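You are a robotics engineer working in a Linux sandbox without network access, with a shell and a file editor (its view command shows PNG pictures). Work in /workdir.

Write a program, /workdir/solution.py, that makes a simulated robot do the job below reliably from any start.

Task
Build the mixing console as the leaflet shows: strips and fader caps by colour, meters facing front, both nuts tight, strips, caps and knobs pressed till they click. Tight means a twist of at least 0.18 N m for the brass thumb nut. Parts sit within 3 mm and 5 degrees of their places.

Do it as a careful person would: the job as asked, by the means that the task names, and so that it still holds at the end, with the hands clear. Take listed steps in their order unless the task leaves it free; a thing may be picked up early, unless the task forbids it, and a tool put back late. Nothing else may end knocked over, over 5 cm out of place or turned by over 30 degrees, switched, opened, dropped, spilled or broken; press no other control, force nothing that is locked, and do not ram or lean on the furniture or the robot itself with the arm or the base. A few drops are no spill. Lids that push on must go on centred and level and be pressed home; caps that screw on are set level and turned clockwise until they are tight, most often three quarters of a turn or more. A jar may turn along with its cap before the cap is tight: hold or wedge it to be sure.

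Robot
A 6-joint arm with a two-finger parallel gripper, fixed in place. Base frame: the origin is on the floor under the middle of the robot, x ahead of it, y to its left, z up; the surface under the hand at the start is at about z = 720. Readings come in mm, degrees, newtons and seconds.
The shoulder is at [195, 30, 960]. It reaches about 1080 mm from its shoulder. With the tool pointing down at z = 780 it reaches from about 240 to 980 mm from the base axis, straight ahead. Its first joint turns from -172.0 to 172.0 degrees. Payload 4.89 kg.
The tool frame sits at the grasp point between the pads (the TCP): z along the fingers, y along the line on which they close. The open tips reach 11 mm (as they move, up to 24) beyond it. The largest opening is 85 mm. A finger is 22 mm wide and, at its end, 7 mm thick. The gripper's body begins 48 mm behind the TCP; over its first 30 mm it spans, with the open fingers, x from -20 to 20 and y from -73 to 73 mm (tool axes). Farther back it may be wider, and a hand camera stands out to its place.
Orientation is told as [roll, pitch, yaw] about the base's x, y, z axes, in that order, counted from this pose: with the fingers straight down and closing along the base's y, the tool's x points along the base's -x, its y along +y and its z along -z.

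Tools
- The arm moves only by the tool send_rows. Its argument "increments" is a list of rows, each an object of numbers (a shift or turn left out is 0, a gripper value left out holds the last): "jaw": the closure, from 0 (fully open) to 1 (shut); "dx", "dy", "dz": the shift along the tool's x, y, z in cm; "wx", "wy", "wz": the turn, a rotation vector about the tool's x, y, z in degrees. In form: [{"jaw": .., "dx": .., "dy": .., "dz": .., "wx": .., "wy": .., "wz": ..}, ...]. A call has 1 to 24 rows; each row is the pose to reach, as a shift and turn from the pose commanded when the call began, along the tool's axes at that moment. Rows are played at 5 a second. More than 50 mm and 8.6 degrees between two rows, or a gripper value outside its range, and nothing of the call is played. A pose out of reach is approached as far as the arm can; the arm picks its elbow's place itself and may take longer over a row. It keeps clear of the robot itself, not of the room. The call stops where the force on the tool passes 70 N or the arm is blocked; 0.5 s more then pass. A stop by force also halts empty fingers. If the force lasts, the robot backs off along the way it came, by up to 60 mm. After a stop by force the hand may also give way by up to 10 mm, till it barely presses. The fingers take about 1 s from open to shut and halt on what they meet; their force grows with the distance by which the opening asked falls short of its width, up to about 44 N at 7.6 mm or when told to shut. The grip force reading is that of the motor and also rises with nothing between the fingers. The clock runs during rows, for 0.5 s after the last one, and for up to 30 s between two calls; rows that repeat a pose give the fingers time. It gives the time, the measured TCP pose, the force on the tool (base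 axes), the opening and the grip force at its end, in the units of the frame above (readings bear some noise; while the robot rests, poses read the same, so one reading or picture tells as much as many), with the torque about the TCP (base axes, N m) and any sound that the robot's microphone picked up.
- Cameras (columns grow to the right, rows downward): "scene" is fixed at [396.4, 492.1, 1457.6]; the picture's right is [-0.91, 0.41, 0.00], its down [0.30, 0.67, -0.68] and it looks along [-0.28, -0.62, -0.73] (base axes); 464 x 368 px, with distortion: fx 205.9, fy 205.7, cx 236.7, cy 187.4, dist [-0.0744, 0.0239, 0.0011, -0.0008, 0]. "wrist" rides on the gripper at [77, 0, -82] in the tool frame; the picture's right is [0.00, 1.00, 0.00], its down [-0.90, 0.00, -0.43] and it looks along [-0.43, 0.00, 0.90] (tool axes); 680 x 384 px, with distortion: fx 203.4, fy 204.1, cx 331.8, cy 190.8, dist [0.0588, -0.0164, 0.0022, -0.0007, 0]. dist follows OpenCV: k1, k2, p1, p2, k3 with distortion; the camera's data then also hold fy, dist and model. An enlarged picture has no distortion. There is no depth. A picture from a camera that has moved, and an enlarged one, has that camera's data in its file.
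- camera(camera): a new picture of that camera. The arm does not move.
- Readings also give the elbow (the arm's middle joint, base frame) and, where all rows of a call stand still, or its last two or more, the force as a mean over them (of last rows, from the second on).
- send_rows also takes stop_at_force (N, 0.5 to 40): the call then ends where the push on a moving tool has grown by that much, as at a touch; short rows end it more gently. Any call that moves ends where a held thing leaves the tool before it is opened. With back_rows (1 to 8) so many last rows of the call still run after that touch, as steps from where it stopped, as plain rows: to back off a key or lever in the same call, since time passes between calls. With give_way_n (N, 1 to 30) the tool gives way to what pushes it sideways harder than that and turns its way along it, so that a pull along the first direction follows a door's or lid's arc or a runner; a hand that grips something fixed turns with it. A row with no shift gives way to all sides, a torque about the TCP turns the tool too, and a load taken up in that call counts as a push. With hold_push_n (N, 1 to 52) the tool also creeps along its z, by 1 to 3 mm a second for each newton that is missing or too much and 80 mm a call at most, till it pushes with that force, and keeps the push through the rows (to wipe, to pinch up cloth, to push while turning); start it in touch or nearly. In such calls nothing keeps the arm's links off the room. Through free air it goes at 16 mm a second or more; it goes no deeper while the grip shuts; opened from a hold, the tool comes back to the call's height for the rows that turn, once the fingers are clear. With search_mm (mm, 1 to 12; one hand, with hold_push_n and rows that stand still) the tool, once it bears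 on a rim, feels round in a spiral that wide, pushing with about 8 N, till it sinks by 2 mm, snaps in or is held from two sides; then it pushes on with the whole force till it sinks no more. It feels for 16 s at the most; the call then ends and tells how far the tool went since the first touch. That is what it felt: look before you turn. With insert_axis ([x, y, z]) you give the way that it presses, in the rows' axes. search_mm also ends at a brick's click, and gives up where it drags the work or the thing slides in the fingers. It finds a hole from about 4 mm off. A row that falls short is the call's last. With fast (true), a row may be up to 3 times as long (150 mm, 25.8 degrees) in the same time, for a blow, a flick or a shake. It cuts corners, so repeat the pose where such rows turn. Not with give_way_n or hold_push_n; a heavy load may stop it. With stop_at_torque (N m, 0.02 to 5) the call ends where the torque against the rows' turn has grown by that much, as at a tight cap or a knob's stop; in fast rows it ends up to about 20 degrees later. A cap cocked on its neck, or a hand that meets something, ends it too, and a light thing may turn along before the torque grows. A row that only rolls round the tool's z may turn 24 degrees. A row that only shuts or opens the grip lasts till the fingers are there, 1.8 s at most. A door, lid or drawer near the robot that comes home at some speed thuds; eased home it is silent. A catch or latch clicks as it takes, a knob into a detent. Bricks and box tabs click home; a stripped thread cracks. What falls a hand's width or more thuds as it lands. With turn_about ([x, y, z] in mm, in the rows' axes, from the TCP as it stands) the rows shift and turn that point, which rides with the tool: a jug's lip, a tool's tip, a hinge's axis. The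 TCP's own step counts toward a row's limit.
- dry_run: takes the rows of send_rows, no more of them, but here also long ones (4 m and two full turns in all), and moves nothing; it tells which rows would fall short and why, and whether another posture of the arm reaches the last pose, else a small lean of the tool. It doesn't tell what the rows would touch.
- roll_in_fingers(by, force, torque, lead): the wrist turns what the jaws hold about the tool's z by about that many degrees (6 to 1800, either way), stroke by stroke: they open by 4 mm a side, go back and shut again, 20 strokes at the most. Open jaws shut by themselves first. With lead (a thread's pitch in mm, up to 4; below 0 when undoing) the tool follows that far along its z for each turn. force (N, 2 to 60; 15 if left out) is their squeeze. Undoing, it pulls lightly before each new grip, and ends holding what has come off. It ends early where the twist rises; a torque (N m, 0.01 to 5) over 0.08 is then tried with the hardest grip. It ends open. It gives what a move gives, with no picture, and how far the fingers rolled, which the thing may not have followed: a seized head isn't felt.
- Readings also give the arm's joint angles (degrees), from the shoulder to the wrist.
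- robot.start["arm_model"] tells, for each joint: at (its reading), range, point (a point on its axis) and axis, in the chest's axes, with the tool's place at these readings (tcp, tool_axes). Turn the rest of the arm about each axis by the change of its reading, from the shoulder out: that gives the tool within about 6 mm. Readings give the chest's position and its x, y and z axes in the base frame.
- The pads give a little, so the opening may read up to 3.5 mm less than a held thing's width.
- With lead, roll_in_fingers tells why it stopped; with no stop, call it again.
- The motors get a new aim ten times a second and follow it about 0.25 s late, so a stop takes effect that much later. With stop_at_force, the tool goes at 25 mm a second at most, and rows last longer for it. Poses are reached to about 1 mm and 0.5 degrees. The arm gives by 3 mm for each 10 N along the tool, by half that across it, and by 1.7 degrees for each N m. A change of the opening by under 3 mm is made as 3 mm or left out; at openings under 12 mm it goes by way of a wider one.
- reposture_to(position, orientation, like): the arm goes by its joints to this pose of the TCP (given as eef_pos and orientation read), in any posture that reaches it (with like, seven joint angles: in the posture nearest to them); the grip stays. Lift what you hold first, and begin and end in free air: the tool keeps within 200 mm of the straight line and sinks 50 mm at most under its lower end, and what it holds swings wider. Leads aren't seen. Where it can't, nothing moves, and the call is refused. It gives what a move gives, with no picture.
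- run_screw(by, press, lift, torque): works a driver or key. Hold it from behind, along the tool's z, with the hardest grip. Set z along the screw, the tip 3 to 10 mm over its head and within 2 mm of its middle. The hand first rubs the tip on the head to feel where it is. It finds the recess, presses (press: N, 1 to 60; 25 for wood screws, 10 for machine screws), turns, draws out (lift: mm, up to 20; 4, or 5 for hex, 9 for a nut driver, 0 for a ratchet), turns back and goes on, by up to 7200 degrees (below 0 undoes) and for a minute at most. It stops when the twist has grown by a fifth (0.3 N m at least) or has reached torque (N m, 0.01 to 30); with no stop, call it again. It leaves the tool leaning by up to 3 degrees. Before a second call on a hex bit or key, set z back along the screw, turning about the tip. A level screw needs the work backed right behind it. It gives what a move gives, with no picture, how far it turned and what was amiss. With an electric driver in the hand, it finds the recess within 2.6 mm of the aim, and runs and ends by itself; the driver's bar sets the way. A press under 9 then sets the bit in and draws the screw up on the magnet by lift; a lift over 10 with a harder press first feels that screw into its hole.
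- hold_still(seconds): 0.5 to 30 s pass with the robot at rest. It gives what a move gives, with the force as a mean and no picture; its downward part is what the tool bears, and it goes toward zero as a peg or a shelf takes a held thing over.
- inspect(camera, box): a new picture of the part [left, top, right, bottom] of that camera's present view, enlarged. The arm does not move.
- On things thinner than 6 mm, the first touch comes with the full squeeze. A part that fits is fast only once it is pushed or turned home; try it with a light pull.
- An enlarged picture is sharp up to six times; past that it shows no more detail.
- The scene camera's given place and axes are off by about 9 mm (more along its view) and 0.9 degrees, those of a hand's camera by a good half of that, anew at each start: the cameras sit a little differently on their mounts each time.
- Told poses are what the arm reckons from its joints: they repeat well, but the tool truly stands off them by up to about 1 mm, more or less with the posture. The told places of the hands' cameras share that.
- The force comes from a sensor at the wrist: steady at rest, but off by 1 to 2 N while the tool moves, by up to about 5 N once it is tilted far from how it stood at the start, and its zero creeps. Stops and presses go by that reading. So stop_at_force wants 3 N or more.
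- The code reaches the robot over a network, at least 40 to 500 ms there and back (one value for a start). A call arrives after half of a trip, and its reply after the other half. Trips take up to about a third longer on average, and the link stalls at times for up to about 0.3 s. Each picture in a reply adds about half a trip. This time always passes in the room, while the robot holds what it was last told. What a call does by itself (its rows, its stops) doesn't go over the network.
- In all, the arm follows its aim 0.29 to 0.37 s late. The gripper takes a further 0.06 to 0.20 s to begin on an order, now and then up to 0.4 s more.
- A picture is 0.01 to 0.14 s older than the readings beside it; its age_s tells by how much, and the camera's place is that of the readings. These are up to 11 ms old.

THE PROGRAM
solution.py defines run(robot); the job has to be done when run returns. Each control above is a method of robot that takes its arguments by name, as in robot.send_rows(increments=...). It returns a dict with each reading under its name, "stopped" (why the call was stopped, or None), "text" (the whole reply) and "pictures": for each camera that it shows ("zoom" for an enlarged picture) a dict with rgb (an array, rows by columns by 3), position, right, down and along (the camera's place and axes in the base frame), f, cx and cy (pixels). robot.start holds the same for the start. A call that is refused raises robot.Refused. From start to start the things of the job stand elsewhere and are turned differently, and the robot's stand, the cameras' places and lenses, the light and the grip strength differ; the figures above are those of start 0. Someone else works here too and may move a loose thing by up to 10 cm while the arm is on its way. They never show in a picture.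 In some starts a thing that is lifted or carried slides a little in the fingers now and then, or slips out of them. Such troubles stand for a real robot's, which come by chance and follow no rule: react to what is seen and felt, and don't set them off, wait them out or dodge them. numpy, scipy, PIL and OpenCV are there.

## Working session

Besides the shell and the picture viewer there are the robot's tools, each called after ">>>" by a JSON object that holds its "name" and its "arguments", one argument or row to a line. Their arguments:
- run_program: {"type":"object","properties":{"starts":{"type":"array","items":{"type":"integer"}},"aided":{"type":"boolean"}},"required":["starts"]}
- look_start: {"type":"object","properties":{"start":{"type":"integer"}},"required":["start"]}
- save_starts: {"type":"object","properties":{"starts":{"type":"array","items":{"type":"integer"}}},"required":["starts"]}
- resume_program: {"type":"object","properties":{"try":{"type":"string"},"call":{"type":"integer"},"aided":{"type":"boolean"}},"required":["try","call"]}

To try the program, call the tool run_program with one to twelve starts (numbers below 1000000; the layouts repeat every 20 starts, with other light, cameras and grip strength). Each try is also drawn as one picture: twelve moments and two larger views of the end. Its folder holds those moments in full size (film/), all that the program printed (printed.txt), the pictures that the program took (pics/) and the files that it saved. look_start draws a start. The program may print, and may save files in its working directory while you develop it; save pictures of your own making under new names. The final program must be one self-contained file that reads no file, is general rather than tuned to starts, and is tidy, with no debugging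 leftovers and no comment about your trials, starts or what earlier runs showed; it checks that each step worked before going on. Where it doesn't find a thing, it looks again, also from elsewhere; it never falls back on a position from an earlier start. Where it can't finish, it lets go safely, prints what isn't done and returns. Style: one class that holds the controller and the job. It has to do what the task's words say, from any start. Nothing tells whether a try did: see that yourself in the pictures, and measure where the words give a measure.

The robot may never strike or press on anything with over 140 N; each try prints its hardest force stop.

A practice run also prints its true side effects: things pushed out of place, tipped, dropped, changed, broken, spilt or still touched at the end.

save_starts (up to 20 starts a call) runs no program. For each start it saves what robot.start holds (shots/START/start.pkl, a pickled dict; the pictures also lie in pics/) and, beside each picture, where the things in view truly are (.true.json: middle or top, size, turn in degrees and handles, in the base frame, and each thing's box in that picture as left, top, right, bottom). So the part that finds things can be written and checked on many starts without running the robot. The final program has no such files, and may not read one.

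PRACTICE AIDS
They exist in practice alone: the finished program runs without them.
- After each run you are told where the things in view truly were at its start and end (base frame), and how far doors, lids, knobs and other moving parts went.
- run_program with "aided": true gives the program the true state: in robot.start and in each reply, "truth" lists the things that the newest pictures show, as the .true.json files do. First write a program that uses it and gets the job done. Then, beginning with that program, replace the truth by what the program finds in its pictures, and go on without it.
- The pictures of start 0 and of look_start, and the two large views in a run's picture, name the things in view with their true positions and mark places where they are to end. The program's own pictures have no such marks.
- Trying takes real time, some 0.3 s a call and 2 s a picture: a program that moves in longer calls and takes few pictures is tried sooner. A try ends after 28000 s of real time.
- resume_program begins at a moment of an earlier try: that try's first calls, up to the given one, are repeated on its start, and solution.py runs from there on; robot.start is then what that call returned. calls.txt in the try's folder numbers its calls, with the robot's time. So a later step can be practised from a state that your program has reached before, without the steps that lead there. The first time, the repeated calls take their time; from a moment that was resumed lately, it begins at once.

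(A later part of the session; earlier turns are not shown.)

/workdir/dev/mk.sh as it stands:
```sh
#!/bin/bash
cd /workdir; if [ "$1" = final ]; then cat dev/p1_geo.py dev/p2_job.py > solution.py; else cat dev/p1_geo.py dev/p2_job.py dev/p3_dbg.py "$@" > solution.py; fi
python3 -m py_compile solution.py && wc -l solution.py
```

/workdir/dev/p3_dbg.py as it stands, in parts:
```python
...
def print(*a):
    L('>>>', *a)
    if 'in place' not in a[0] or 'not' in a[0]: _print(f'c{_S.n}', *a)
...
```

>>> {"name": "run_program", "arguments": {
  "starts": [141,142,143,144,145,146]
}}

```text
start 141: the program ran to its end; ended at 965 s after 404 calls; force stops 0; side effects: none; picture: runs/050_start141/film.png
truly, at the start (base frame, mm): meter bridge middle [697.0, -558.0, 769.0], turned -90.0 degrees; red channel strip middle [587.0, 15.0, 770.0], turned -90.0 degrees; yellow channel strip middle [599.0, -85.0, 770.0], turned -90.0 degrees; green channel strip middle [587.0, 115.0, 770.0], turned -90.0 degrees; blue channel strip middle [599.0, -35.0, 770.0], turned -90.0 degrees; white main strip middle [587.0, 65.0, 769.0], turned -90.0 degrees; brass thumb nut middle [632.0, -495.0, 755.0], turned -90.0 degrees; brass thumb nut middle [632.0, -565.0, 755.0], turned -90.0 degrees; red fader cap middle [515.0, -555.0, 754.0], turned -102.0 degrees; yellow fader cap middle [515.0, -455.0, 754.0], turned -96.0 degrees; green fader cap middle [515.0, -655.0, 754.0], turned -90.0 degrees; blue fader cap middle [515.0, -505.0, 754.0], turned -84.0 degrees; white fader cap middle [515.0, -605.0, 754.0], turned -78.0 degrees; gain knob middle [575.0, -460.0, 755.0], turned -90.0 degrees; gain knob middle [575.0, -510.0, 755.0], turned -40.0 degrees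; gain knob middle [575.0, -560.0, 755.0], turned 10.0 degrees
truly, at the end (base frame, mm): meter bridge middle [648.0, -271.0, 807.0], turned -90.0 degrees; red channel strip middle [573.0, -178.0, 784.0], turned -90.0 degrees; yellow channel strip middle [573.0, -224.0, 784.0], turned -90.0 degrees; green channel strip middle [574.0, -270.0, 784.0], turned -90.0 degrees; blue channel strip middle [574.0, -316.0, 784.0], turned -90.0 degrees; white main strip middle [574.0, -362.0, 783.0], turned -90.0 degrees; brass thumb nut middle [650.0, -162.0, 799.0], turned -115.0 degrees; brass thumb nut middle [651.0, -378.0, 799.0], turned -126.0 degrees; red fader cap middle [536.0, -178.0, 802.0], turned -90.0 degrees; yellow fader cap middle [536.0, -224.0, 802.0], turned -90.0 degrees; green fader cap middle [537.0, -270.0, 802.0], turned -90.0 degrees; blue fader cap middle [537.0, -316.0, 802.0], turned -90.0 degrees; white fader cap middle [537.0, -362.0, 802.0], turned -90.0 degrees; gain knob middle [607.0, -316.0, 803.0], turned -90.0 degrees; gain knob middle [607.0, -270.0, 803.0], turned -90.0 degrees; gain knob middle [606.0, -178.0, 803.0], turned -89.0 degrees
yellow strip: in place
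blue strip: in place
red strip: in place
white strip: in place
green strip: in place
meter bridge: in place
left nut: in place
right nut: it slipped out of the fingers
right nut: in place
yellow fader cap: in place
blue fader cap: in place
red fader cap: in place
white fader cap: in place
green fader cap: in place
knob of the blue strip: in place
knob of the green strip: in place
knob of the red strip: in place
knob of the yellow strip: in place
the console is built

start 142: the program ran to its end; ended at 977 s after 356 calls; force stops 0; side effects: none; picture: runs/050_start142/film.png
truly, at the start (base frame, mm): meter bridge middle [697.0, -408.0, 769.0], turned -90.0 degrees; red channel strip middle [587.0, 165.0, 770.0], turned -90.0 degrees; yellow channel strip middle [599.0, 65.0, 770.0], turned -90.0 degrees; green channel strip middle [587.0, 265.0, 770.0], turned -90.0 degrees; blue channel strip middle [599.0, 115.0, 770.0], turned -90.0 degrees; white main strip middle [587.0, 215.0, 769.0], turned -90.0 degrees; brass thumb nut middle [632.0, -345.0, 755.0], turned -90.0 degrees; brass thumb nut middle [632.0, -415.0, 755.0], turned -90.0 degrees; red fader cap middle [515.0, -405.0, 754.0], turned -102.0 degrees; yellow fader cap middle [515.0, -305.0, 754.0], turned -96.0 degrees; green fader cap middle [515.0, -505.0, 754.0], turned -90.0 degrees; blue fader cap middle [515.0, -355.0, 754.0], turned -84.0 degrees; white fader cap middle [515.0, -455.0, 754.0], turned -78.0 degrees; gain knob middle [575.0, -310.0, 755.0], turned -90.0 degrees; gain knob middle [575.0, -360.0, 755.0], turned -40.0 degrees; gain knob middle [575.0, -410.0, 755.0], turned 10.0 degrees
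truly, at the end (base frame, mm): meter bridge middle [648.0, -120.0, 807.0], turned -89.0 degrees; red channel strip middle [573.0, -28.0, 784.0], turned -90.0 degrees; yellow channel strip middle [574.0, -74.0, 784.0], turned -90.0 degrees; green channel strip middle [574.0, -120.0, 784.0], turned -90.0 degrees; blue channel strip middle [574.0, -166.0, 784.0], turned -90.0 degrees; white main strip middle [574.0, -212.0, 783.0], turned -90.0 degrees; brass thumb nut middle [651.0, -228.0, 799.0], turned -117.0 degrees; brass thumb nut middle [650.0, -12.0, 799.0], turned -119.0 degrees; red fader cap middle [536.0, -28.0, 802.0], turned -90.0 degrees; yellow fader cap middle [537.0, -74.0, 802.0], turned -90.0 degrees; green fader cap middle [537.0, -120.0, 802.0], turned -90.0 degrees; blue fader cap middle [537.0, -166.0, 802.0], turned -90.0 degrees; white fader cap middle [537.0, -212.0, 802.0], turned -90.0 degrees; gain knob middle [607.0, -166.0, 803.0], turned -89.0 degrees; gain knob middle [607.0, -120.0, 803.0], turned -89.0 degrees; gain knob middle [606.0, -28.0, 803.0], turned -90.0 degrees
yellow strip: in place
blue strip: in place
red strip: in place
white strip: in place
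green strip: in place
meter bridge: in place
right nut: in place
left nut: in place
yellow fader cap: in place
blue fader cap: in place
red fader cap: in place
white fader cap: in place
green fader cap: in place
knob of the blue strip: in place
knob of the green strip: in place
knob of the red strip: in place
knob of the yellow strip: in place
the console is built

start 143: the program ran to its end; ended at 999 s after 353 calls; force stops 0; side effects: none; picture: runs/050_start143/film.png
truly, at the start (base frame, mm): meter bridge middle [597.0, -508.0, 769.0], turned -90.0 degrees; red channel strip middle [487.0, 65.0, 770.0], turned -90.0 degrees; yellow channel strip middle [499.0, -35.0, 770.0], turned -90.0 degrees; green channel strip middle [487.0, 165.0, 770.0], turned -90.0 degrees; blue channel strip middle [499.0, 15.0, 770.0], turned -90.0 degrees; white main strip middle [487.0, 115.0, 769.0], turned -90.0 degrees; brass thumb nut middle [532.0, -445.0, 755.0], turned -90.0 degrees; brass thumb nut middle [532.0, -515.0, 755.0], turned -90.0 degrees; red fader cap middle [415.0, -505.0, 754.0], turned -102.0 degrees; yellow fader cap middle [415.0, -405.0, 754.0], turned -96.0 degrees; green fader cap middle [415.0, -605.0, 754.0], turned -90.0 degrees; blue fader cap middle [415.0, -455.0, 754.0], turned -84.0 degrees; white fader cap middle [415.0, -555.0, 754.0], turned -78.0 degrees; gain knob middle [475.0, -410.0, 755.0], turned -90.0 degrees; gain knob middle [475.0, -460.0, 755.0], turned -40.0 degrees; gain knob middle [475.0, -510.0, 755.0], turned 10.0 degrees
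truly, at the end (base frame, mm): meter bridge middle [549.0, -220.0, 807.0], turned -89.0 degrees; red channel strip middle [475.0, -128.0, 784.0], turned -90.0 degrees; yellow channel strip middle [475.0, -174.0, 784.0], turned -90.0 degrees; green channel strip middle [475.0, -220.0, 784.0], turned -90.0 degrees; blue channel strip middle [475.0, -266.0, 784.0], turned -90.0 degrees; white main strip middle [476.0, -312.0, 783.0], turned -90.0 degrees; brass thumb nut middle [551.0, -112.0, 799.0], turned -120.0 degrees; brass thumb nut middle [553.0, -328.0, 799.0], turned -117.0 degrees; red fader cap middle [438.0, -128.0, 802.0], turned -90.0 degrees; yellow fader cap middle [438.0, -174.0, 802.0], turned -90.0 degrees; green fader cap middle [438.0, -220.0, 802.0], turned -90.0 degrees; blue fader cap middle [438.0, -266.0, 802.0], turned -90.0 degrees; white fader cap middle [439.0, -312.0, 802.0], turned -90.0 degrees; gain knob middle [508.0, -266.0, 803.0], turned -90.0 degrees; gain knob middle [508.0, -174.0, 803.0], turned -90.0 degrees; gain knob middle [508.0, -128.0, 803.0], turned -90.0 degrees
yellow strip: in place
blue strip: in place
red strip: in place
white strip: in place
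green strip: in place
meter bridge: in place
left nut: in place
right nut: in place
yellow fader cap: in place
blue fader cap: in place
red fader cap: in place
white fader cap: in place
green fader cap: in place
knob of the blue strip: in place
knob of the yellow strip: in place
knob of the red strip: in place
knob of the green strip: in place
the console is built

start 144: the program ran to its end; ended at 1067 s after 403 calls; force stops 0; side effects: none; picture: runs/050_start144/film.png
truly, at the start (base frame, mm): meter bridge middle [647.0, -558.0, 769.0], turned -90.0 degrees; red channel strip middle [537.0, 15.0, 770.0], turned -90.0 degrees; yellow channel strip middle [549.0, -85.0, 770.0], turned -90.0 degrees; green channel strip middle [537.0, 115.0, 770.0], turned -90.0 degrees; blue channel strip middle [549.0, -35.0, 770.0], turned -90.0 degrees; white main strip middle [537.0, 65.0, 769.0], turned -90.0 degrees; brass thumb nut middle [582.0, -495.0, 755.0], turned -90.0 degrees; brass thumb nut middle [582.0, -565.0, 755.0], turned -90.0 degrees; red fader cap middle [465.0, -555.0, 754.0], turned -102.0 degrees; yellow fader cap middle [465.0, -455.0, 754.0], turned -96.0 degrees; green fader cap middle [465.0, -655.0, 754.0], turned -90.0 degrees; blue fader cap middle [465.0, -505.0, 754.0], turned -84.0 degrees; white fader cap middle [465.0, -605.0, 754.0], turned -78.0 degrees; gain knob middle [525.0, -460.0, 755.0], turned -90.0 degrees; gain knob middle [525.0, -510.0, 755.0], turned -40.0 degrees; gain knob middle [525.0, -560.0, 755.0], turned 10.0 degrees
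truly, at the end (base frame, mm): meter bridge middle [598.0, -269.0, 807.0], turned -90.0 degrees; red channel strip middle [523.0, -178.0, 784.0], turned -90.0 degrees; yellow channel strip middle [523.0, -224.0, 784.0], turned -90.0 degrees; green channel strip middle [523.0, -270.0, 784.0], turned -90.0 degrees; blue channel strip middle [524.0, -316.0, 784.0], turned -90.0 degrees; white main strip middle [524.0, -362.0, 783.0], turned -90.0 degrees; brass thumb nut middle [601.0, -377.0, 799.0], turned -119.0 degrees; brass thumb nut middle [600.0, -161.0, 799.0], turned -119.0 degrees; red fader cap middle [486.0, -178.0, 802.0], turned -89.0 degrees; yellow fader cap middle [486.0, -224.0, 802.0], turned -90.0 degrees; green fader cap middle [486.0, -270.0, 802.0], turned -90.0 degrees; blue fader cap middle [487.0, -316.0, 802.0], turned -90.0 degrees; white fader cap middle [487.0, -362.0, 802.0], turned -90.0 degrees; gain knob middle [557.0, -316.0, 803.0], turned -89.0 degrees; gain knob middle [556.0, -224.0, 803.0], turned -90.0 degrees; gain knob middle [556.0, -178.0, 803.0], turned -90.0 degrees
yellow strip: in place
blue strip: in place
red strip: in place
white strip: in place
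green strip: in place
meter bridge: in place
right nut: in place
left nut: in place
yellow fader cap: in place
blue fader cap: in place
red fader cap: in place
white fader cap: in place
green fader cap: in place
knob of the blue strip: in place
knob of the yellow strip: in place
knob of the red strip: in place
knob of the green strip: in place
the console is built

start 145: the program ran to its end; ended at 908 s after 350 calls; force stops 0; side effects: none; picture: runs/050_start145/film.png
truly, at the start (base frame, mm): meter bridge middle [647.0, -558.0, 769.0], turned -90.0 degrees; red channel strip middle [537.0, 15.0, 770.0], turned -90.0 degrees; yellow channel strip middle [549.0, -85.0, 770.0], turned -90.0 degrees; green channel strip middle [537.0, 115.0, 770.0], turned -90.0 degrees; blue channel strip middle [549.0, -35.0, 770.0], turned -90.0 degrees; white main strip middle [537.0, 65.0, 769.0], turned -90.0 degrees; brass thumb nut middle [582.0, -495.0, 755.0], turned -90.0 degrees; brass thumb nut middle [582.0, -565.0, 755.0], turned -90.0 degrees; red fader cap middle [465.0, -555.0, 754.0], turned -102.0 degrees; yellow fader cap middle [465.0, -455.0, 754.0], turned -96.0 degrees; green fader cap middle [465.0, -655.0, 754.0], turned -90.0 degrees; blue fader cap middle [465.0, -505.0, 754.0], turned -84.0 degrees; white fader cap middle [465.0, -605.0, 754.0], turned -78.0 degrees; gain knob middle [525.0, -460.0, 755.0], turned -90.0 degrees; gain knob middle [525.0, -510.0, 755.0], turned -40.0 degrees; gain knob middle [525.0, -560.0, 755.0], turned 10.0 degrees
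truly, at the end (base frame, mm): meter bridge middle [599.0, -269.0, 807.0], turned -90.0 degrees; red channel strip middle [523.0, -178.0, 784.0], turned -90.0 degrees; yellow channel strip middle [524.0, -224.0, 784.0], turned -90.0 degrees; green channel strip middle [524.0, -270.0, 784.0], turned -90.0 degrees; blue channel strip middle [524.0, -316.0, 784.0], turned -90.0 degrees; white main strip middle [525.0, -362.0, 783.0], turned -90.0 degrees; brass thumb nut middle [602.0, -377.0, 799.0], turned -116.0 degrees; brass thumb nut middle [600.0, -161.0, 799.0], turned -118.0 degrees; red fader cap middle [486.0, -178.0, 802.0], turned -89.0 degrees; yellow fader cap middle [487.0, -224.0, 802.0], turned -89.0 degrees; green fader cap middle [487.0, -270.0, 802.0], turned -90.0 degrees; blue fader cap middle [487.0, -316.0, 802.0], turned -90.0 degrees; white fader cap middle [488.0, -362.0, 802.0], turned -90.0 degrees; gain knob middle [557.0, -315.0, 803.0], turned -89.0 degrees; gain knob middle [557.0, -269.0, 803.0], turned -90.0 degrees; gain knob middle [556.0, -177.0, 803.0], turned -91.0 degrees
yellow strip: in place
blue strip: in place
red strip: in place
white strip: in place
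green strip: in place
meter bridge: in place
right nut: in place
left nut: in place
yellow fader cap: in place
blue fader cap: in place
red fader cap: in place
white fader cap: in place
green fader cap: in place
knob of the blue strip: in place
knob of the green strip: in place
knob of the red strip: in place
knob of the yellow strip: in place
the console is built

start 146: the program ran to its end; ended at 949 s after 354 calls; force stops 0; side effects: none; picture: runs/050_start146/film.png
truly, at the start (base frame, mm): meter bridge middle [697.0, -508.0, 769.0], turned -90.0 degrees; red channel strip middle [587.0, 65.0, 770.0], turned -90.0 degrees; yellow channel strip middle [599.0, -35.0, 770.0], turned -90.0 degrees; green channel strip middle [587.0, 165.0, 770.0], turned -90.0 degrees; blue channel strip middle [599.0, 15.0, 770.0], turned -90.0 degrees; white main strip middle [587.0, 115.0, 769.0], turned -90.0 degrees; brass thumb nut middle [632.0, -445.0, 755.0], turned -90.0 degrees; brass thumb nut middle [632.0, -515.0, 755.0], turned -90.0 degrees; red fader cap middle [515.0, -505.0, 754.0], turned -102.0 degrees; yellow fader cap middle [515.0, -405.0, 754.0], turned -96.0 degrees; green fader cap middle [515.0, -605.0, 754.0], turned -90.0 degrees; blue fader cap middle [515.0, -455.0, 754.0], turned -84.0 degrees; white fader cap middle [515.0, -555.0, 754.0], turned -78.0 degrees; gain knob middle [575.0, -410.0, 755.0], turned -90.0 degrees; gain knob middle [575.0, -460.0, 755.0], turned -40.0 degrees; gain knob middle [575.0, -510.0, 755.0], turned 10.0 degrees
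truly, at the end (base frame, mm): meter bridge middle [649.0, -221.0, 807.0], turned -90.0 degrees; red channel strip middle [574.0, -128.0, 784.0], turned -90.0 degrees; yellow channel strip middle [574.0, -174.0, 784.0], turned -90.0 degrees; green channel strip middle [574.0, -220.0, 784.0], turned -90.0 degrees; blue channel strip middle [574.0, -266.0, 784.0], turned -90.0 degrees; white main strip middle [574.0, -312.0, 783.0], turned -90.0 degrees; brass thumb nut middle [651.0, -328.0, 799.0], turned -116.0 degrees; brass thumb nut middle [651.0, -112.0, 799.0], turned -117.0 degrees; red fader cap middle [537.0, -128.0, 802.0], turned -89.0 degrees; yellow fader cap middle [537.0, -174.0, 802.0], turned -90.0 degrees; green fader cap middle [537.0, -220.0, 802.0], turned -90.0 degrees; blue fader cap middle [537.0, -266.0, 802.0], turned -90.0 degrees; white fader cap middle [537.0, -312.0, 802.0], turned -90.0 degrees; gain knob middle [607.0, -266.0, 803.0], turned -90.0 degrees; gain knob middle [607.0, -220.0, 803.0], turned -90.0 degrees; gain knob middle [607.0, -128.0, 803.0], turned -90.0 degrees
yellow strip: in place
blue strip: in place
red strip: in place
white strip: in place
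green strip: in place
meter bridge: in place
right nut: in place
left nut: in place
yellow fader cap: in place
blue fader cap: in place
red fader cap: in place
white fader cap: in place
green fader cap: in place
knob of the blue strip: in place
knob of the green strip: in place
knob of the red strip: in place
knob of the yellow strip: in place
the console is built
```

```bash
cd /workdir; cat dev/last.py; python3 dev/last.py 050; grep -n "roll" runs/050_start141/calls.txt | cut -c1-200; ls runs/050_start141 | head
```

```text
# montage of the last zoom picture of runs, cropped to the console's back half
import sys,cv2,glob,numpy as np
ims=[]
for d in sorted(sum((glob.glob(f'/workdir/runs/{a}*') for a in sys.argv[1:]),[])):
    im=cv2.imread(sorted(glob.glob(d+'/pics/*_zoom.png'))[-1])
    im=cv2.resize(im[:, 90:590],None,fx=1.0,fy=1.0); cv2.putText(im,d[-8:],(5,18),0,.6,(0,0,255),2); ims.append(im)
while len(ims)%3: ims.append(0*ims[0])
cv2.imwrite('/tmp/a.png',np.vstack([np.hstack(ims[i:i+3]) for i in range(0,len(ims),3)]))
163:163 274.6 s roll_in_fingers
165:165 327.1 s roll_in_fingers
167:167 379.0 s roll_in_fingers
169:169 426.0 s roll_in_fingers
171:171 433.8 s roll_in_fingers
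227:227 545.7 s roll_in_fingers
229:229 598.8 s roll_in_fingers
231:231 651.3 s roll_in_fingers
233:233 689.3 s roll_in_fingers
235:235 706.1 s roll_in_fingers
calls.txt
film
film.png
pics
printed.txt
solution.py
```

View /tmp/a.png

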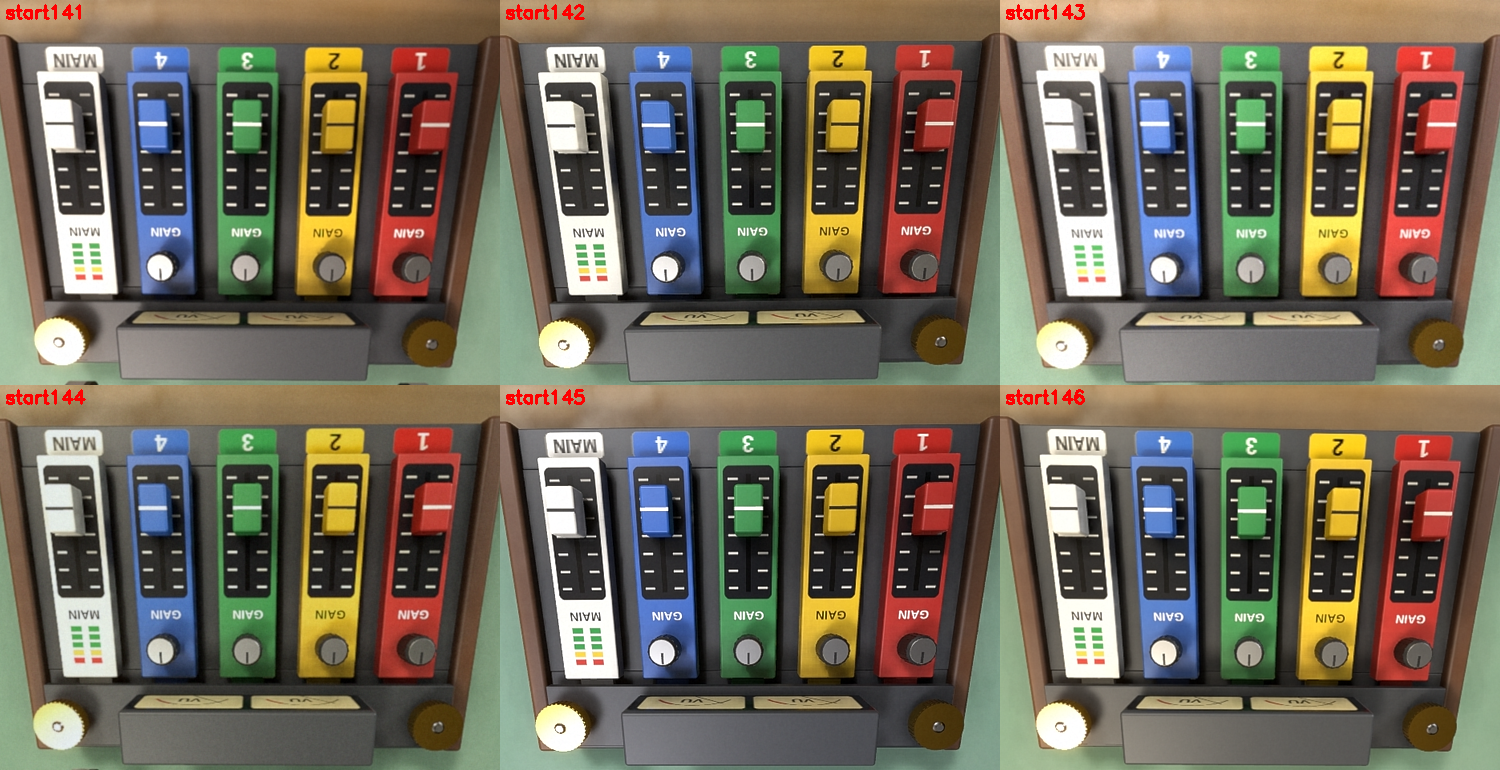

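```bash
cd /workdir; cat > solution.py <<'E'
def run(robot):
    print(robot.start['text'][-600:])
    for by, torque in ((30, 0.342), (30, 0.5), (60, 0.8), (90, 1.5)):
        r = robot.roll_in_fingers(by=by, force=60, torque=torque, lead=1.0)
        print('----', by, torque, r['eef_pos'], r['finger_gap'], [l for l in r['text'].splitlines() if any(k in l for k in ('roll', 'heard', 'stopped', 'stroke'))])
        robot.send_rows(increments=[{'dz': (r['eef_pos'][2] - 821.5) / 10}] * 2, stop_at_force=6)
E
```

```text
(no output)
```

>>> {"name": "resume_program", "arguments": {
  "try": "050_start141",
  "call": 235,
  "aided": true
}}

```text
start 141: the program ran to its end; ended at 770 s after 8 calls; force stops 0; side effects: none; picture: runs/051_start141/film.png
truly, at the start (base frame, mm): meter bridge middle [697.0, -558.0, 769.0], turned -90.0 degrees; red channel strip middle [587.0, 15.0, 770.0], turned -90.0 degrees; yellow channel strip middle [599.0, -85.0, 770.0], turned -90.0 degrees; green channel strip middle [587.0, 115.0, 770.0], turned -90.0 degrees; blue channel strip middle [599.0, -35.0, 770.0], turned -90.0 degrees; white main strip middle [587.0, 65.0, 769.0], turned -90.0 degrees; brass thumb nut middle [632.0, -495.0, 755.0], turned -90.0 degrees; brass thumb nut middle [632.0, -565.0, 755.0], turned -90.0 degrees; red fader cap middle [515.0, -555.0, 754.0], turned -102.0 degrees; yellow fader cap middle [515.0, -455.0, 754.0], turned -96.0 degrees; green fader cap middle [515.0, -655.0, 754.0], turned -90.0 degrees; blue fader cap middle [515.0, -505.0, 754.0], turned -84.0 degrees; white fader cap middle [515.0, -605.0, 754.0], turned -78.0 degrees; gain knob middle [575.0, -460.0, 755.0], turned -90.0 degrees; gain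 knob middle [575.0, -510.0, 755.0], turned -40.0 degrees; gain knob middle [575.0, -560.0, 755.0], turned 10.0 degrees
truly, at the end (base frame, mm): meter bridge middle [650.0, -273.0, 807.0], turned -90.0 degrees; red channel strip middle [575.0, -180.0, 784.0], turned -90.0 degrees; yellow channel strip middle [575.0, -226.0, 784.0], turned -90.0 degrees; green channel strip middle [575.0, -272.0, 784.0], turned -90.0 degrees; blue channel strip middle [575.0, -318.0, 784.0], turned -90.0 degrees; white main strip middle [575.0, -364.0, 783.0], turned -90.0 degrees; brass thumb nut middle [652.0, -380.0, 799.0], turned -128.0 degrees; red fader cap middle [515.0, -555.0, 754.0], turned -102.0 degrees; yellow fader cap middle [515.0, -455.0, 754.0], turned -96.0 degrees; green fader cap middle [515.0, -655.0, 754.0], turned -90.0 degrees; blue fader cap middle [515.0, -505.0, 754.0], turned -84.0 degrees; white fader cap middle [515.0, -605.0, 754.0], turned -78.0 degrees; gain knob middle [575.0, -460.0, 755.0], turned -90.0 degrees; gain knob middle [575.0, -510.0, 755.0], turned -40.0 degrees; gain knob middle [575.0, -560.0, 755.0], turned 10.0 degrees; gain knob middle [575.0, -610.0, 755.0], turned 60.0 degrees
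clock: 706.1
eef_pos: [652.4, -377.5, 824.6]
orientation: [0.1, 0.1, -174.0]
contact_force: [0.1, 0.1, 1.1]
mean force: [-0.02, -0.08, 0.81]
wrist_torque: [-0.02, 0.02, 0.01]
finger_gap: 41.2
gripper_force: 0.1
joint angles: [-43.5, 39.0, 0.0, 85.9, 125.0, 89.9, 130.5]
elbow: [259.2, -179.0, 1290.2]
chest position: [-0.1, 0.0, 960.0]
chest axes: [[1.0, 0.0, 0.0], [0.0, 1.0, 0.0], [0.0, 0.0, 1.0]]
fingers rolled: 30.0
strokes: 2
---- 30 0.342 [651.4, -377.2, 825.3] 40.7 ['fingers rolled: 30.0', 'strokes: 1']
---- 30 0.5 [652.0, -378.6, 821.8] 42.1 ['fingers rolled: 30.0', 'strokes: 1']
---- 60 0.8 [652.0, -379.0, 822.3] 42.1 ['fingers rolled: 60.0', 'strokes: 1']
---- 90 1.5 [652.2, -379.8, 822.8] 42.1 ['fingers rolled: 90.0', 'strokes: 2']
```

```bash
cd /workdir; dev/mk.sh final; cmp solution.py dev/solution_run050.py && echo same
```

```text
1658 solution.py
same
```

>>> {"name": "run_program", "arguments": {
  "starts": [147,148,149,150,151,152]
}}

```text
start 147: the program ran to its end; ended at 1049 s after 354 calls; force stops 0; side effects: none; picture: runs/052_start147/film.png
truly, at the start (base frame, mm): meter bridge middle [597.0, -508.0, 769.0], turned -90.0 degrees; red channel strip middle [487.0, 65.0, 770.0], turned -90.0 degrees; yellow channel strip middle [499.0, -35.0, 770.0], turned -90.0 degrees; green channel strip middle [487.0, 165.0, 770.0], turned -90.0 degrees; blue channel strip middle [499.0, 15.0, 770.0], turned -90.0 degrees; white main strip middle [487.0, 115.0, 769.0], turned -90.0 degrees; brass thumb nut middle [532.0, -445.0, 755.0], turned -90.0 degrees; brass thumb nut middle [532.0, -515.0, 755.0], turned -90.0 degrees; red fader cap middle [415.0, -505.0, 754.0], turned -102.0 degrees; yellow fader cap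 middle [415.0, -405.0, 754.0], turned -96.0 degrees; green fader cap middle [415.0, -605.0, 754.0], turned -90.0 degrees; blue fader cap middle [415.0, -455.0, 754.0], turned -84.0 degrees; white fader cap middle [415.0, -555.0, 754.0], turned -78.0 degrees; gain knob middle [475.0, -410.0, 755.0], turned -90.0 degrees; gain knob middle [475.0, -460.0, 755.0], turned -40.0 degrees; gain knob middle [475.0, -510.0, 755.0], turned 10.0 degrees
truly, at the end (base frame, mm): meter bridge middle [548.0, -219.0, 807.0], turned -89.0 degrees; red channel strip middle [473.0, -128.0, 784.0], turned -90.0 degrees; yellow channel strip middle [474.0, -174.0, 784.0], turned -89.0 degrees; green channel strip middle [474.0, -220.0, 784.0], turned -90.0 degrees; blue channel strip middle [474.0, -266.0, 784.0], turned -90.0 degrees; white main strip middle [474.0, -312.0, 783.0], turned -90.0 degrees; brass thumb nut middle [550.0, -111.0, 799.0], turned -117.0 degrees; brass thumb nut middle [552.0, -327.0, 799.0], turned -117.0 degrees; red fader cap middle [436.0, -128.0, 802.0], turned -90.0 degrees; yellow fader cap middle [437.0, -174.0, 802.0], turned -89.0 degrees; green fader cap middle [437.0, -220.0, 802.0], turned -90.0 degrees; blue fader cap middle [437.0, -266.0, 802.0], turned -90.0 degrees; white fader cap middle [437.0, -312.0, 802.0], turned -89.0 degrees; gain knob middle [507.0, -266.0, 803.0], turned -90.0 degrees; gain knob middle [507.0, -174.0, 803.0], turned -89.0 degrees; gain knob middle [506.0, -128.0, 803.0], turned -89.0 degrees
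yellow strip: in place
blue strip: in place
red strip: in place
white strip: in place
green strip: in place
meter bridge: in place
left nut: in place
right nut: in place
yellow fader cap: in place
blue fader cap: in place
red fader cap: in place
white fader cap: in place
green fader cap: in place
knob of the blue strip: in place
knob of the yellow strip: in place
knob of the red strip: in place
knob of the green strip: in place
the console is built

start 148: the program ran to its end; ended at 1028 s after 355 calls; force stops 0; side effects: none; picture: runs/052_start148/film.png
truly, at the start (base frame, mm): meter bridge middle [597.0, -558.0, 769.0], turned -90.0 degrees; red channel strip middle [487.0, 15.0, 770.0], turned -90.0 degrees; yellow channel strip middle [499.0, -85.0, 770.0], turned -90.0 degrees; green channel strip middle [487.0, 115.0, 770.0], turned -90.0 degrees; blue channel strip middle [499.0, -35.0, 770.0], turned -90.0 degrees; white main strip middle [487.0, 65.0, 769.0], turned -90.0 degrees; brass thumb nut middle [532.0, -495.0, 755.0], turned -90.0 degrees; brass thumb nut middle [532.0, -565.0, 755.0], turned -90.0 degrees; red fader cap middle [415.0, -555.0, 754.0], turned -102.0 degrees; yellow fader cap middle [415.0, -455.0, 754.0], turned -96.0 degrees; green fader cap middle [415.0, -655.0, 754.0], turned -90.0 degrees; blue fader cap middle [415.0, -505.0, 754.0], turned -84.0 degrees; white fader cap middle [415.0, -605.0, 754.0], turned -78.0 degrees; gain knob middle [475.0, -460.0, 755.0], turned -90.0 degrees; gain knob middle [475.0, -510.0, 755.0], turned -40.0 degrees; gain knob middle [475.0, -560.0, 755.0], turned 10.0 degrees
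truly, at the end (base frame, mm): meter bridge middle [549.0, -270.0, 807.0], turned -89.0 degrees; red channel strip middle [473.0, -178.0, 784.0], turned -90.0 degrees; yellow channel strip middle [473.0, -224.0, 784.0], turned -89.0 degrees; green channel strip middle [474.0, -270.0, 784.0], turned -89.0 degrees; blue channel strip middle [474.0, -316.0, 784.0], turned -89.0 degrees; white main strip middle [474.0, -362.0, 783.0], turned -90.0 degrees; brass thumb nut middle [550.0, -161.0, 799.0], turned -121.0 degrees; brass thumb nut middle [552.0, -377.0, 799.0], turned -121.0 degrees; red fader cap middle [436.0, -178.0, 802.0], turned -90.0 degrees; yellow fader cap middle [436.0, -224.0, 802.0], turned -89.0 degrees; green fader cap middle [437.0, -270.0, 802.0], turned -90.0 degrees; blue fader cap middle [437.0, -316.0, 802.0], turned -90.0 degrees; white fader cap middle [437.0, -362.0, 802.0], turned -90.0 degrees; gain knob middle [507.0, -316.0, 803.0], turned -89.0 degrees; gain knob middle [506.0, -223.0, 803.0], turned -89.0 degrees; gain knob middle [506.0, -178.0, 803.0], turned -89.0 degrees
yellow strip: in place
blue strip: in place
red strip: in place
white strip: in place
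green strip: in place
meter bridge: in place
left nut: in place
right nut: in place
yellow fader cap: in place
blue fader cap: in place
red fader cap: in place
white fader cap: in place
green fader cap: in place
knob of the blue strip: in place
knob of the yellow strip: in place
knob of the red strip: in place
knob of the green strip: in place
the console is built

start 149: the program ran to its end; ended at 1345 s after 596 calls; force stops 0; side effects: none; picture: runs/052_start149/film.png
truly, at the start (base frame, mm): meter bridge middle [697.0, -458.0, 769.0], turned -90.0 degrees; red channel strip middle [587.0, 115.0, 770.0], turned -90.0 degrees; yellow channel strip middle [599.0, 15.0, 770.0], turned -90.0 degrees; green channel strip middle [587.0, 215.0, 770.0], turned -90.0 degrees; blue channel strip middle [599.0, 65.0, 770.0], turned -90.0 degrees; white main strip middle [587.0, 165.0, 769.0], turned -90.0 degrees; brass thumb nut middle [632.0, -395.0, 755.0], turned -90.0 degrees; brass thumb nut middle [632.0, -465.0, 755.0], turned -90.0 degrees; red fader cap middle [515.0, -455.0, 754.0], turned -102.0 degrees; yellow fader cap middle [515.0, -355.0, 754.0], turned -96.0 degrees; green fader cap middle [515.0, -555.0, 754.0], turned -90.0 degrees; blue fader cap middle [515.0, -405.0, 754.0], turned -84.0 degrees; white fader cap middle [515.0, -505.0, 754.0], turned -78.0 degrees; gain knob middle [575.0, -360.0, 755.0], turned -90.0 degrees; gain knob middle [575.0, -410.0, 755.0], turned -40.0 degrees; gain knob middle [575.0, -460.0, 755.0], turned 10.0 degrees
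truly, at the end (base frame, mm): meter bridge middle [648.0, -172.0, 807.0], turned -90.0 degrees; red channel strip middle [574.0, -79.0, 784.0], turned -90.0 degrees; yellow channel strip middle [574.0, -125.0, 784.0], turned -90.0 degrees; green channel strip middle [574.0, -171.0, 784.0], turned -90.0 degrees; blue channel strip middle [574.0, -217.0, 784.0], turned -90.0 degrees; white main strip middle [574.0, -263.0, 783.0], turned -90.0 degrees; brass thumb nut middle [650.0, -279.0, 799.0], turned -16.0 degrees; brass thumb nut middle [651.0, -63.0, 799.0], turned -137.0 degrees; red fader cap middle [537.0, -79.0, 802.0], turned -90.0 degrees; yellow fader cap middle [537.0, -125.0, 802.0], turned -90.0 degrees; green fader cap middle [537.0, -171.0, 802.0], turned -90.0 degrees; blue fader cap middle [537.0, -217.0, 802.0], turned -90.0 degrees; white fader cap middle [537.0, -263.0, 802.0], turned -90.0 degrees; gain knob middle [607.0, -217.0, 803.0], turned -91.0 degrees; gain knob middle [607.0, -125.0, 803.0], turned -90.0 degrees; gain knob middle [607.0, -79.0, 803.0], turned -90.0 degrees
yellow strip: in place
blue strip: in place
red strip: in place
white strip: in place
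green strip: in place
meter bridge: in place
right nut: it slipped out of the fingers
right nut: in place
left nut: it slipped out of the fingers
left nut: it slipped out of the fingers
left nut: in place
yellow fader cap: in place
blue fader cap: in place
red fader cap: in place
white fader cap: in place
green fader cap: in place
knob of the blue strip: in place
knob of the yellow strip: in place
knob of the red strip: in place
knob of the green strip: in place
the console is built

start 150: the program ran to its end; ended at 1511 s after 492 calls; force stops 0; side effects: none; picture: runs/052_start150/film.png
truly, at the start (base frame, mm): meter bridge middle [797.0, -458.0, 769.0], turned -90.0 degrees; red channel strip middle [687.0, 115.0, 770.0], turned -90.0 degrees; yellow channel strip middle [699.0, 15.0, 770.0], turned -90.0 degrees; green channel strip middle [687.0, 215.0, 770.0], turned -90.0 degrees; blue channel strip middle [699.0, 65.0, 770.0], turned -90.0 degrees; white main strip middle [687.0, 165.0, 769.0], turned -90.0 degrees; brass thumb nut middle [732.0, -395.0, 755.0], turned -90.0 degrees; brass thumb nut middle [732.0, -465.0, 755.0], turned -90.0 degrees; red fader cap middle [615.0, -455.0, 754.0], turned -102.0 degrees; yellow fader cap middle [615.0, -355.0, 754.0], turned -96.0 degrees; green fader cap middle [615.0, -555.0, 754.0], turned -90.0 degrees; blue fader cap middle [615.0, -405.0, 754.0], turned -84.0 degrees; white fader cap middle [615.0, -505.0, 754.0], turned -78.0 degrees; gain knob middle [675.0, -360.0, 755.0], turned -90.0 degrees; gain knob middle [675.0, -410.0, 755.0], turned -40.0 degrees; gain knob middle [675.0, -460.0, 755.0], turned 10.0 degrees
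truly, at the end (base frame, mm): meter bridge middle [748.0, -169.0, 807.0], turned -90.0 degrees; red channel strip middle [673.0, -78.0, 784.0], turned -90.0 degrees; yellow channel strip middle [674.0, -124.0, 784.0], turned -90.0 degrees; green channel strip middle [674.0, -170.0, 784.0], turned -90.0 degrees; blue channel strip middle [674.0, -216.0, 784.0], turned -90.0 degrees; white main strip middle [674.0, -262.0, 783.0], turned -90.0 degrees; brass thumb nut middle [751.0, -278.0, 799.0], turned -117.0 degrees; brass thumb nut middle [750.0, -62.0, 799.0], turned -118.0 degrees; red fader cap middle [636.0, -78.0, 802.0], turned -90.0 degrees; yellow fader cap middle [637.0, -124.0, 802.0], turned -90.0 degrees; green fader cap middle [637.0, -170.0, 802.0], turned -90.0 degrees; blue fader cap middle [637.0, -216.0, 802.0], turned -90.0 degrees; white fader cap middle [637.0, -262.0, 802.0], turned -90.0 degrees; gain knob middle [707.0, -216.0, 803.0], turned -90.0 degrees; gain knob middle [707.0, -124.0, 803.0], turned -89.0 degrees; gain knob middle [706.0, -78.0, 803.0], turned -89.0 degrees
yellow strip: in place
blue strip: in place
red strip: in place
white strip: in place
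green strip: it slipped out of the fingers
green strip: it slipped out of the fingers
green strip: in place
meter bridge: in place
right nut: in place
left nut: in place
yellow fader cap: in place
blue fader cap: in place
red fader cap: in place
white fader cap: in place
green fader cap: in place
knob of the blue strip: in place
knob of the yellow strip: in place
knob of the red strip: in place
knob of the green strip: in place
the console is built

start 151: the program ran to its end; ended at 1137 s after 421 calls; force stops 0; side effects: none; picture: runs/052_start151/film.png
truly, at the start (base frame, mm): meter bridge middle [797.0, -508.0, 769.0], turned -90.0 degrees; red channel strip middle [687.0, 65.0, 770.0], turned -90.0 degrees; yellow channel strip middle [699.0, -35.0, 770.0], turned -90.0 degrees; green channel strip middle [687.0, 165.0, 770.0], turned -90.0 degrees; blue channel strip middle [699.0, 15.0, 770.0], turned -90.0 degrees; white main strip middle [687.0, 115.0, 769.0], turned -90.0 degrees; brass thumb nut middle [732.0, -445.0, 755.0], turned -90.0 degrees; brass thumb nut middle [732.0, -515.0, 755.0], turned -90.0 degrees; red fader cap middle [615.0, -505.0, 754.0], turned -102.0 degrees; yellow fader cap middle [615.0, -405.0, 754.0], turned -96.0 degrees; green fader cap middle [615.0, -605.0, 754.0], turned -90.0 degrees; blue fader cap middle [615.0, -455.0, 754.0], turned -84.0 degrees; white fader cap middle [615.0, -555.0, 754.0], turned -78.0 degrees; gain knob middle [675.0, -410.0, 755.0], turned -90.0 degrees; gain knob middle [675.0, -460.0, 755.0], turned -40.0 degrees; gain knob middle [675.0, -510.0, 755.0], turned 10.0 degrees
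truly, at the end (base frame, mm): meter bridge middle [749.0, -221.0, 807.0], turned -90.0 degrees; red channel strip middle [674.0, -128.0, 784.0], turned -90.0 degrees; yellow channel strip middle [674.0, -174.0, 784.0], turned -90.0 degrees; green channel strip middle [674.0, -220.0, 784.0], turned -90.0 degrees; blue channel strip middle [674.0, -266.0, 784.0], turned -90.0 degrees; white main strip middle [674.0, -312.0, 783.0], turned -90.0 degrees; brass thumb nut middle [751.0, -328.0, 799.0], turned -115.0 degrees; brass thumb nut middle [751.0, -112.0, 799.0], turned -116.0 degrees; red fader cap middle [637.0, -128.0, 802.0], turned -90.0 degrees; yellow fader cap middle [637.0, -174.0, 802.0], turned -90.0 degrees; green fader cap middle [637.0, -220.0, 802.0], turned -90.0 degrees; blue fader cap middle [637.0, -266.0, 802.0], turned -90.0 degrees; white fader cap middle [637.0, -312.0, 802.0], turned -90.0 degrees; gain knob middle [707.0, -220.0, 803.0], turned -90.0 degrees; gain knob middle [707.0, -128.0, 803.0], turned -90.0 degrees; gain knob middle [707.0, -174.0, 803.0], turned -90.0 degrees
yellow strip: in place
blue strip: it slipped out of the fingers
blue strip: in place
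red strip: in place
white strip: in place
green strip: in place
meter bridge: in place
right nut: in place
left nut: in place
yellow fader cap: in place
blue fader cap: in place
red fader cap: in place
white fader cap: in place
green fader cap: in place
knob of the green strip: in place
knob of the red strip: in place
knob of the yellow strip: in place
knob of the blue strip: in place
the console is built

start 152: the program ran to its end; ended at 940 s after 356 calls; force stops 0; side effects: none; picture: runs/052_start152/film.png
truly, at the start (base frame, mm): meter bridge middle [797.0, -408.0, 769.0], turned -90.0 degrees; red channel strip middle [687.0, 165.0, 770.0], turned -90.0 degrees; yellow channel strip middle [699.0, 65.0, 770.0], turned -90.0 degrees; green channel strip middle [687.0, 265.0, 770.0], turned -90.0 degrees; blue channel strip middle [699.0, 115.0, 770.0], turned -90.0 degrees; white main strip middle [687.0, 215.0, 769.0], turned -90.0 degrees; brass thumb nut middle [732.0, -415.0, 755.0], turned -90.0 degrees; red fader cap middle [615.0, -405.0, 754.0], turned -102.0 degrees; yellow fader cap middle [615.0, -305.0, 754.0], turned -96.0 degrees; green fader cap middle [615.0, -505.0, 754.0], turned -90.0 degrees; blue fader cap middle [615.0, -355.0, 754.0], turned -84.0 degrees; white fader cap middle [615.0, -455.0, 754.0], turned -78.0 degrees; gain knob middle [675.0, -310.0, 755.0], turned -90.0 degrees; gain knob middle [675.0, -360.0, 755.0], turned -40.0 degrees; gain knob middle [675.0, -410.0, 755.0], turned 10.0 degrees; gain knob middle [675.0, -460.0, 755.0], turned 60.0 degrees
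truly, at the end (base frame, mm): meter bridge middle [748.0, -119.0, 807.0], turned -90.0 degrees; red channel strip middle [674.0, -28.0, 784.0], turned -90.0 degrees; yellow channel strip middle [674.0, -74.0, 784.0], turned -90.0 degrees; green channel strip middle [674.0, -120.0, 784.0], turned -90.0 degrees; blue channel strip middle [673.0, -166.0, 784.0], turned -90.0 degrees; white main strip middle [673.0, -212.0, 783.0], turned -90.0 degrees; brass thumb nut middle [750.0, -228.0, 799.0], turned -115.0 degrees; brass thumb nut middle [751.0, -12.0, 799.0], turned -116.0 degrees; red fader cap middle [637.0, -28.0, 802.0], turned -90.0 degrees; yellow fader cap middle [637.0, -74.0, 802.0], turned -91.0 degrees; green fader cap middle [637.0, -120.0, 802.0], turned -90.0 degrees; blue fader cap middle [636.0, -166.0, 802.0], turned -90.0 degrees; white fader cap middle [636.0, -212.0, 802.0], turned -90.0 degrees; gain knob middle [706.0, -166.0, 803.0], turned -90.0 degrees; gain knob middle [707.0, -120.0, 803.0], turned -90.0 degrees; gain knob middle [707.0, -28.0, 803.0], turned -90.0 degrees
yellow strip: in place
blue strip: in place
red strip: in place
white strip: in place
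green strip: in place
meter bridge: in place
right nut: in place
left nut: in place
yellow fader cap: in place
blue fader cap: in place
red fader cap: in place
white fader cap: in place
green fader cap: in place
knob of the blue strip: in place
knob of the green strip: in place
knob of the red strip: in place
knob of the yellow strip: in place
the console is built
```

```bash
cd /workdir; cat dev/x_nut.py; echo; echo ----; cat dev/x_nut3.py; grep -n "roll" runs/052_start149/calls.txt; grep -n "roll" runs/052_start148/calls.txt
```

```text
import numpy as np
def run(robot):
    def show(tag, r):
        t = robot.camera(camera='wrist').get('truth') or []
        t = t if isinstance(t, list) else t.get('things', [])
        p = np.array(r['eef_pos'][:2])
        n = sorted([o for o in t if 'nut' in o['name']], key=lambda o: np.linalg.norm(o['centre'][:2] - p))
        b = [o for o in t if 'red channel' in o['name']]
        print(tag, r['orientation'][2], 'Tz', r['wrist_torque'][2], 'g', r['finger_gap'], 'nut', n and (n[0]['yaw'], n[0]['centre']), 'red', b and (b[0]['yaw'], b[0]['centre']), [l for l in r['text'].splitlines() if l.startswith('heard')])
    show('start', robot.hold_still(seconds=0.6))
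    show('shut', robot.send_rows(increments=[{'jaw': 1}] * 4))
    for k in range(16):
        show(k, robot.send_rows(increments=[{'wz': 1.5}] * 3))

----
import numpy as np
def run(robot):
    def show(tag, r):
        t = robot.camera(camera='wrist').get('truth') or []
        t = t if isinstance(t, list) else t.get('things', [])
        p = np.array(r['eef_pos'][:2])
        n = sorted([o for o in t if 'nut' in o['name']], key=lambda o: np.linalg.norm(o['centre'][:2] - p))
        b = [o for o in t if 'red channel' in o['name']]
        print(tag, r['clock'], r['eef_pos'], r['orientation'][2], 'g', r['finger_gap'], 'nut', n and n[0]['yaw'], 'red', b and (b[0]['yaw'], b[0]['centre'][:2]), [l for l in r['text'].splitlines() if l.startswith(('heard', 'stopped', 'fingers', 'strokes'))] or '')
        return r
    for limit in (0.36, 0.36, 0.36, 0.6):
        show(limit, robot.roll_in_fingers(by=30, force=60, torque=limit, lead=1.0))
263:263 460.2 s roll_in_fingers
265:265 513.6 s roll_in_fingers
267:267 566.7 s roll_in_fingers
269:269 613.5 s roll_in_fingers
271:271 630.2 s roll_in_fingers
421:421 919.6 s roll_in_fingers
423:423 974.6 s roll_in_fingers
425:425 1028.7 s roll_in_fingers
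427:427 1067.5 s roll_in_fingers
429:429 1075.9 s roll_in_fingers
164:164 327.9 s roll_in_fingers
166:166 382.5 s roll_in_fingers
168:168 436.5 s roll_in_fingers
170:170 485.0 s roll_in_fingers
172:172 500.9 s roll_in_fingers
187:187 548.1 s roll_in_fingers
189:189 602.8 s roll_in_fingers
191:191 657.4 s roll_in_fingers
193:193 706.6 s roll_in_fingers
195:195 723.0 s roll_in_fingers
```

```bash
cd /workdir; cp dev/x_nut.py solution.py; sed -i 's/range(16)/range(12)/' solution.py
```

```text
(no output)
```

>>> {"name": "resume_program", "arguments": {
  "try": "052_start149",
  "call": 271,
  "aided": true
}}

```text
start 149: the program ran to its end; ended at 653 s after 28 calls; force stops 0; side effects: mx nut is still touched; picture: runs/053_start149/film.png
truly, at the start (base frame, mm): meter bridge middle [697.0, -458.0, 769.0], turned -90.0 degrees; red channel strip middle [587.0, 115.0, 770.0], turned -90.0 degrees; yellow channel strip middle [599.0, 15.0, 770.0], turned -90.0 degrees; green channel strip middle [587.0, 215.0, 770.0], turned -90.0 degrees; blue channel strip middle [599.0, 65.0, 770.0], turned -90.0 degrees; white main strip middle [587.0, 165.0, 769.0], turned -90.0 degrees; brass thumb nut middle [632.0, -395.0, 755.0], turned -90.0 degrees; brass thumb nut middle [632.0, -465.0, 755.0], turned -90.0 degrees; red fader cap middle [515.0, -455.0, 754.0], turned -102.0 degrees; yellow fader cap middle [515.0, -355.0, 754.0], turned -96.0 degrees; green fader cap middle [515.0, -555.0, 754.0], turned -90.0 degrees; blue fader cap middle [515.0, -405.0, 754.0], turned -84.0 degrees; white fader cap middle [515.0, -505.0, 754.0], turned -78.0 degrees; gain knob middle [575.0, -360.0, 755.0], turned -90.0 degrees; gain knob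 middle [575.0, -410.0, 755.0], turned -40.0 degrees; gain knob middle [575.0, -460.0, 755.0], turned 10.0 degrees
truly, at the end (base frame, mm): meter bridge middle [649.0, -176.0, 807.0], turned -91.0 degrees; red channel strip middle [576.0, -82.0, 784.0], turned -91.0 degrees; yellow channel strip middle [576.0, -128.0, 784.0], turned -91.0 degrees; green channel strip middle [575.0, -174.0, 784.0], turned -91.0 degrees; blue channel strip middle [574.0, -220.0, 784.0], turned -91.0 degrees; white main strip middle [573.0, -266.0, 783.0], turned -91.0 degrees; brass thumb nut middle [650.0, -283.0, 799.0], turned -19.0 degrees; brass thumb nut middle [632.0, -465.0, 755.0], turned -90.0 degrees; red fader cap middle [515.0, -455.0, 754.0], turned -102.0 degrees; yellow fader cap middle [515.0, -355.0, 754.0], turned -96.0 degrees; green fader cap middle [515.0, -555.0, 754.0], turned -90.0 degrees; blue fader cap middle [515.0, -405.0, 754.0], turned -84.0 degrees; white fader cap middle [515.0, -505.0, 754.0], turned -78.0 degrees; gain knob middle [575.0, -360.0, 755.0], turned -90.0 degrees; gain knob middle [575.0, -460.0, 755.0], turned 10.0 degrees; gain knob middle [575.0, -510.0, 755.0], turned 60.0 degrees
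start -63.6 Tz 0.01 g 41.5 nut (-16.0, [650.0, -280.0, 799.0]) red (-90.0, [574.0, -80.0, 784.0]) []
shut -63.5 Tz 0.1 g 27.1 nut (-16.0, [650.0, -280.0, 799.0]) red (-90.0, [574.0, -80.0, 784.0]) []
0 -64.9 Tz 0.22 g 27.1 nut (-17.0, [650.0, -280.0, 799.0]) red (-90.0, [574.0, -80.0, 784.0]) []
1 -66.3 Tz 0.22 g 27.6 nut (-17.0, [650.0, -281.0, 799.0]) red (-90.0, [574.0, -80.0, 784.0]) []
2 -67.8 Tz 0.28 g 27.6 nut (-18.0, [650.0, -281.0, 799.0]) red (-90.0, [575.0, -80.0, 784.0]) []
3 -69.4 Tz 0.2 g 27.6 nut (-18.0, [650.0, -281.0, 799.0]) red (-91.0, [575.0, -80.0, 784.0]) []
4 -70.9 Tz 0.12 g 27.6 nut (-18.0, [650.0, -281.0, 799.0]) red (-91.0, [575.0, -81.0, 784.0]) []
5 -72.2 Tz 0.19 g 27.6 nut (-19.0, [650.0, -281.0, 799.0]) red (-91.0, [575.0, -81.0, 784.0]) []
6 -74.1 Tz 0.12 g 28.1 nut (-19.0, [650.0, -282.0, 799.0]) red (-91.0, [575.0, -81.0, 784.0]) []
7 -75.5 Tz 0.11 g 28.1 nut (-19.0, [650.0, -282.0, 799.0]) red (-91.0, [576.0, -81.0, 784.0]) []
8 -76.9 Tz 0.2 g 28.1 nut (-19.0, [650.0, -282.0, 799.0]) red (-91.0, [576.0, -81.0, 784.0]) []
9 -78.5 Tz 0.05 g 28.1 nut (-19.0, [650.0, -283.0, 799.0]) red (-91.0, [576.0, -81.0, 784.0]) []
10 -80.1 Tz 0.16 g 28.1 nut (-19.0, [650.0, -283.0, 799.0]) red (-91.0, [576.0, -82.0, 784.0]) []
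11 -81.5 Tz 0.08 g 28.1 nut (-19.0, [650.0, -283.0, 799.0]) red (-91.0, [576.0, -82.0, 784.0]) []
```

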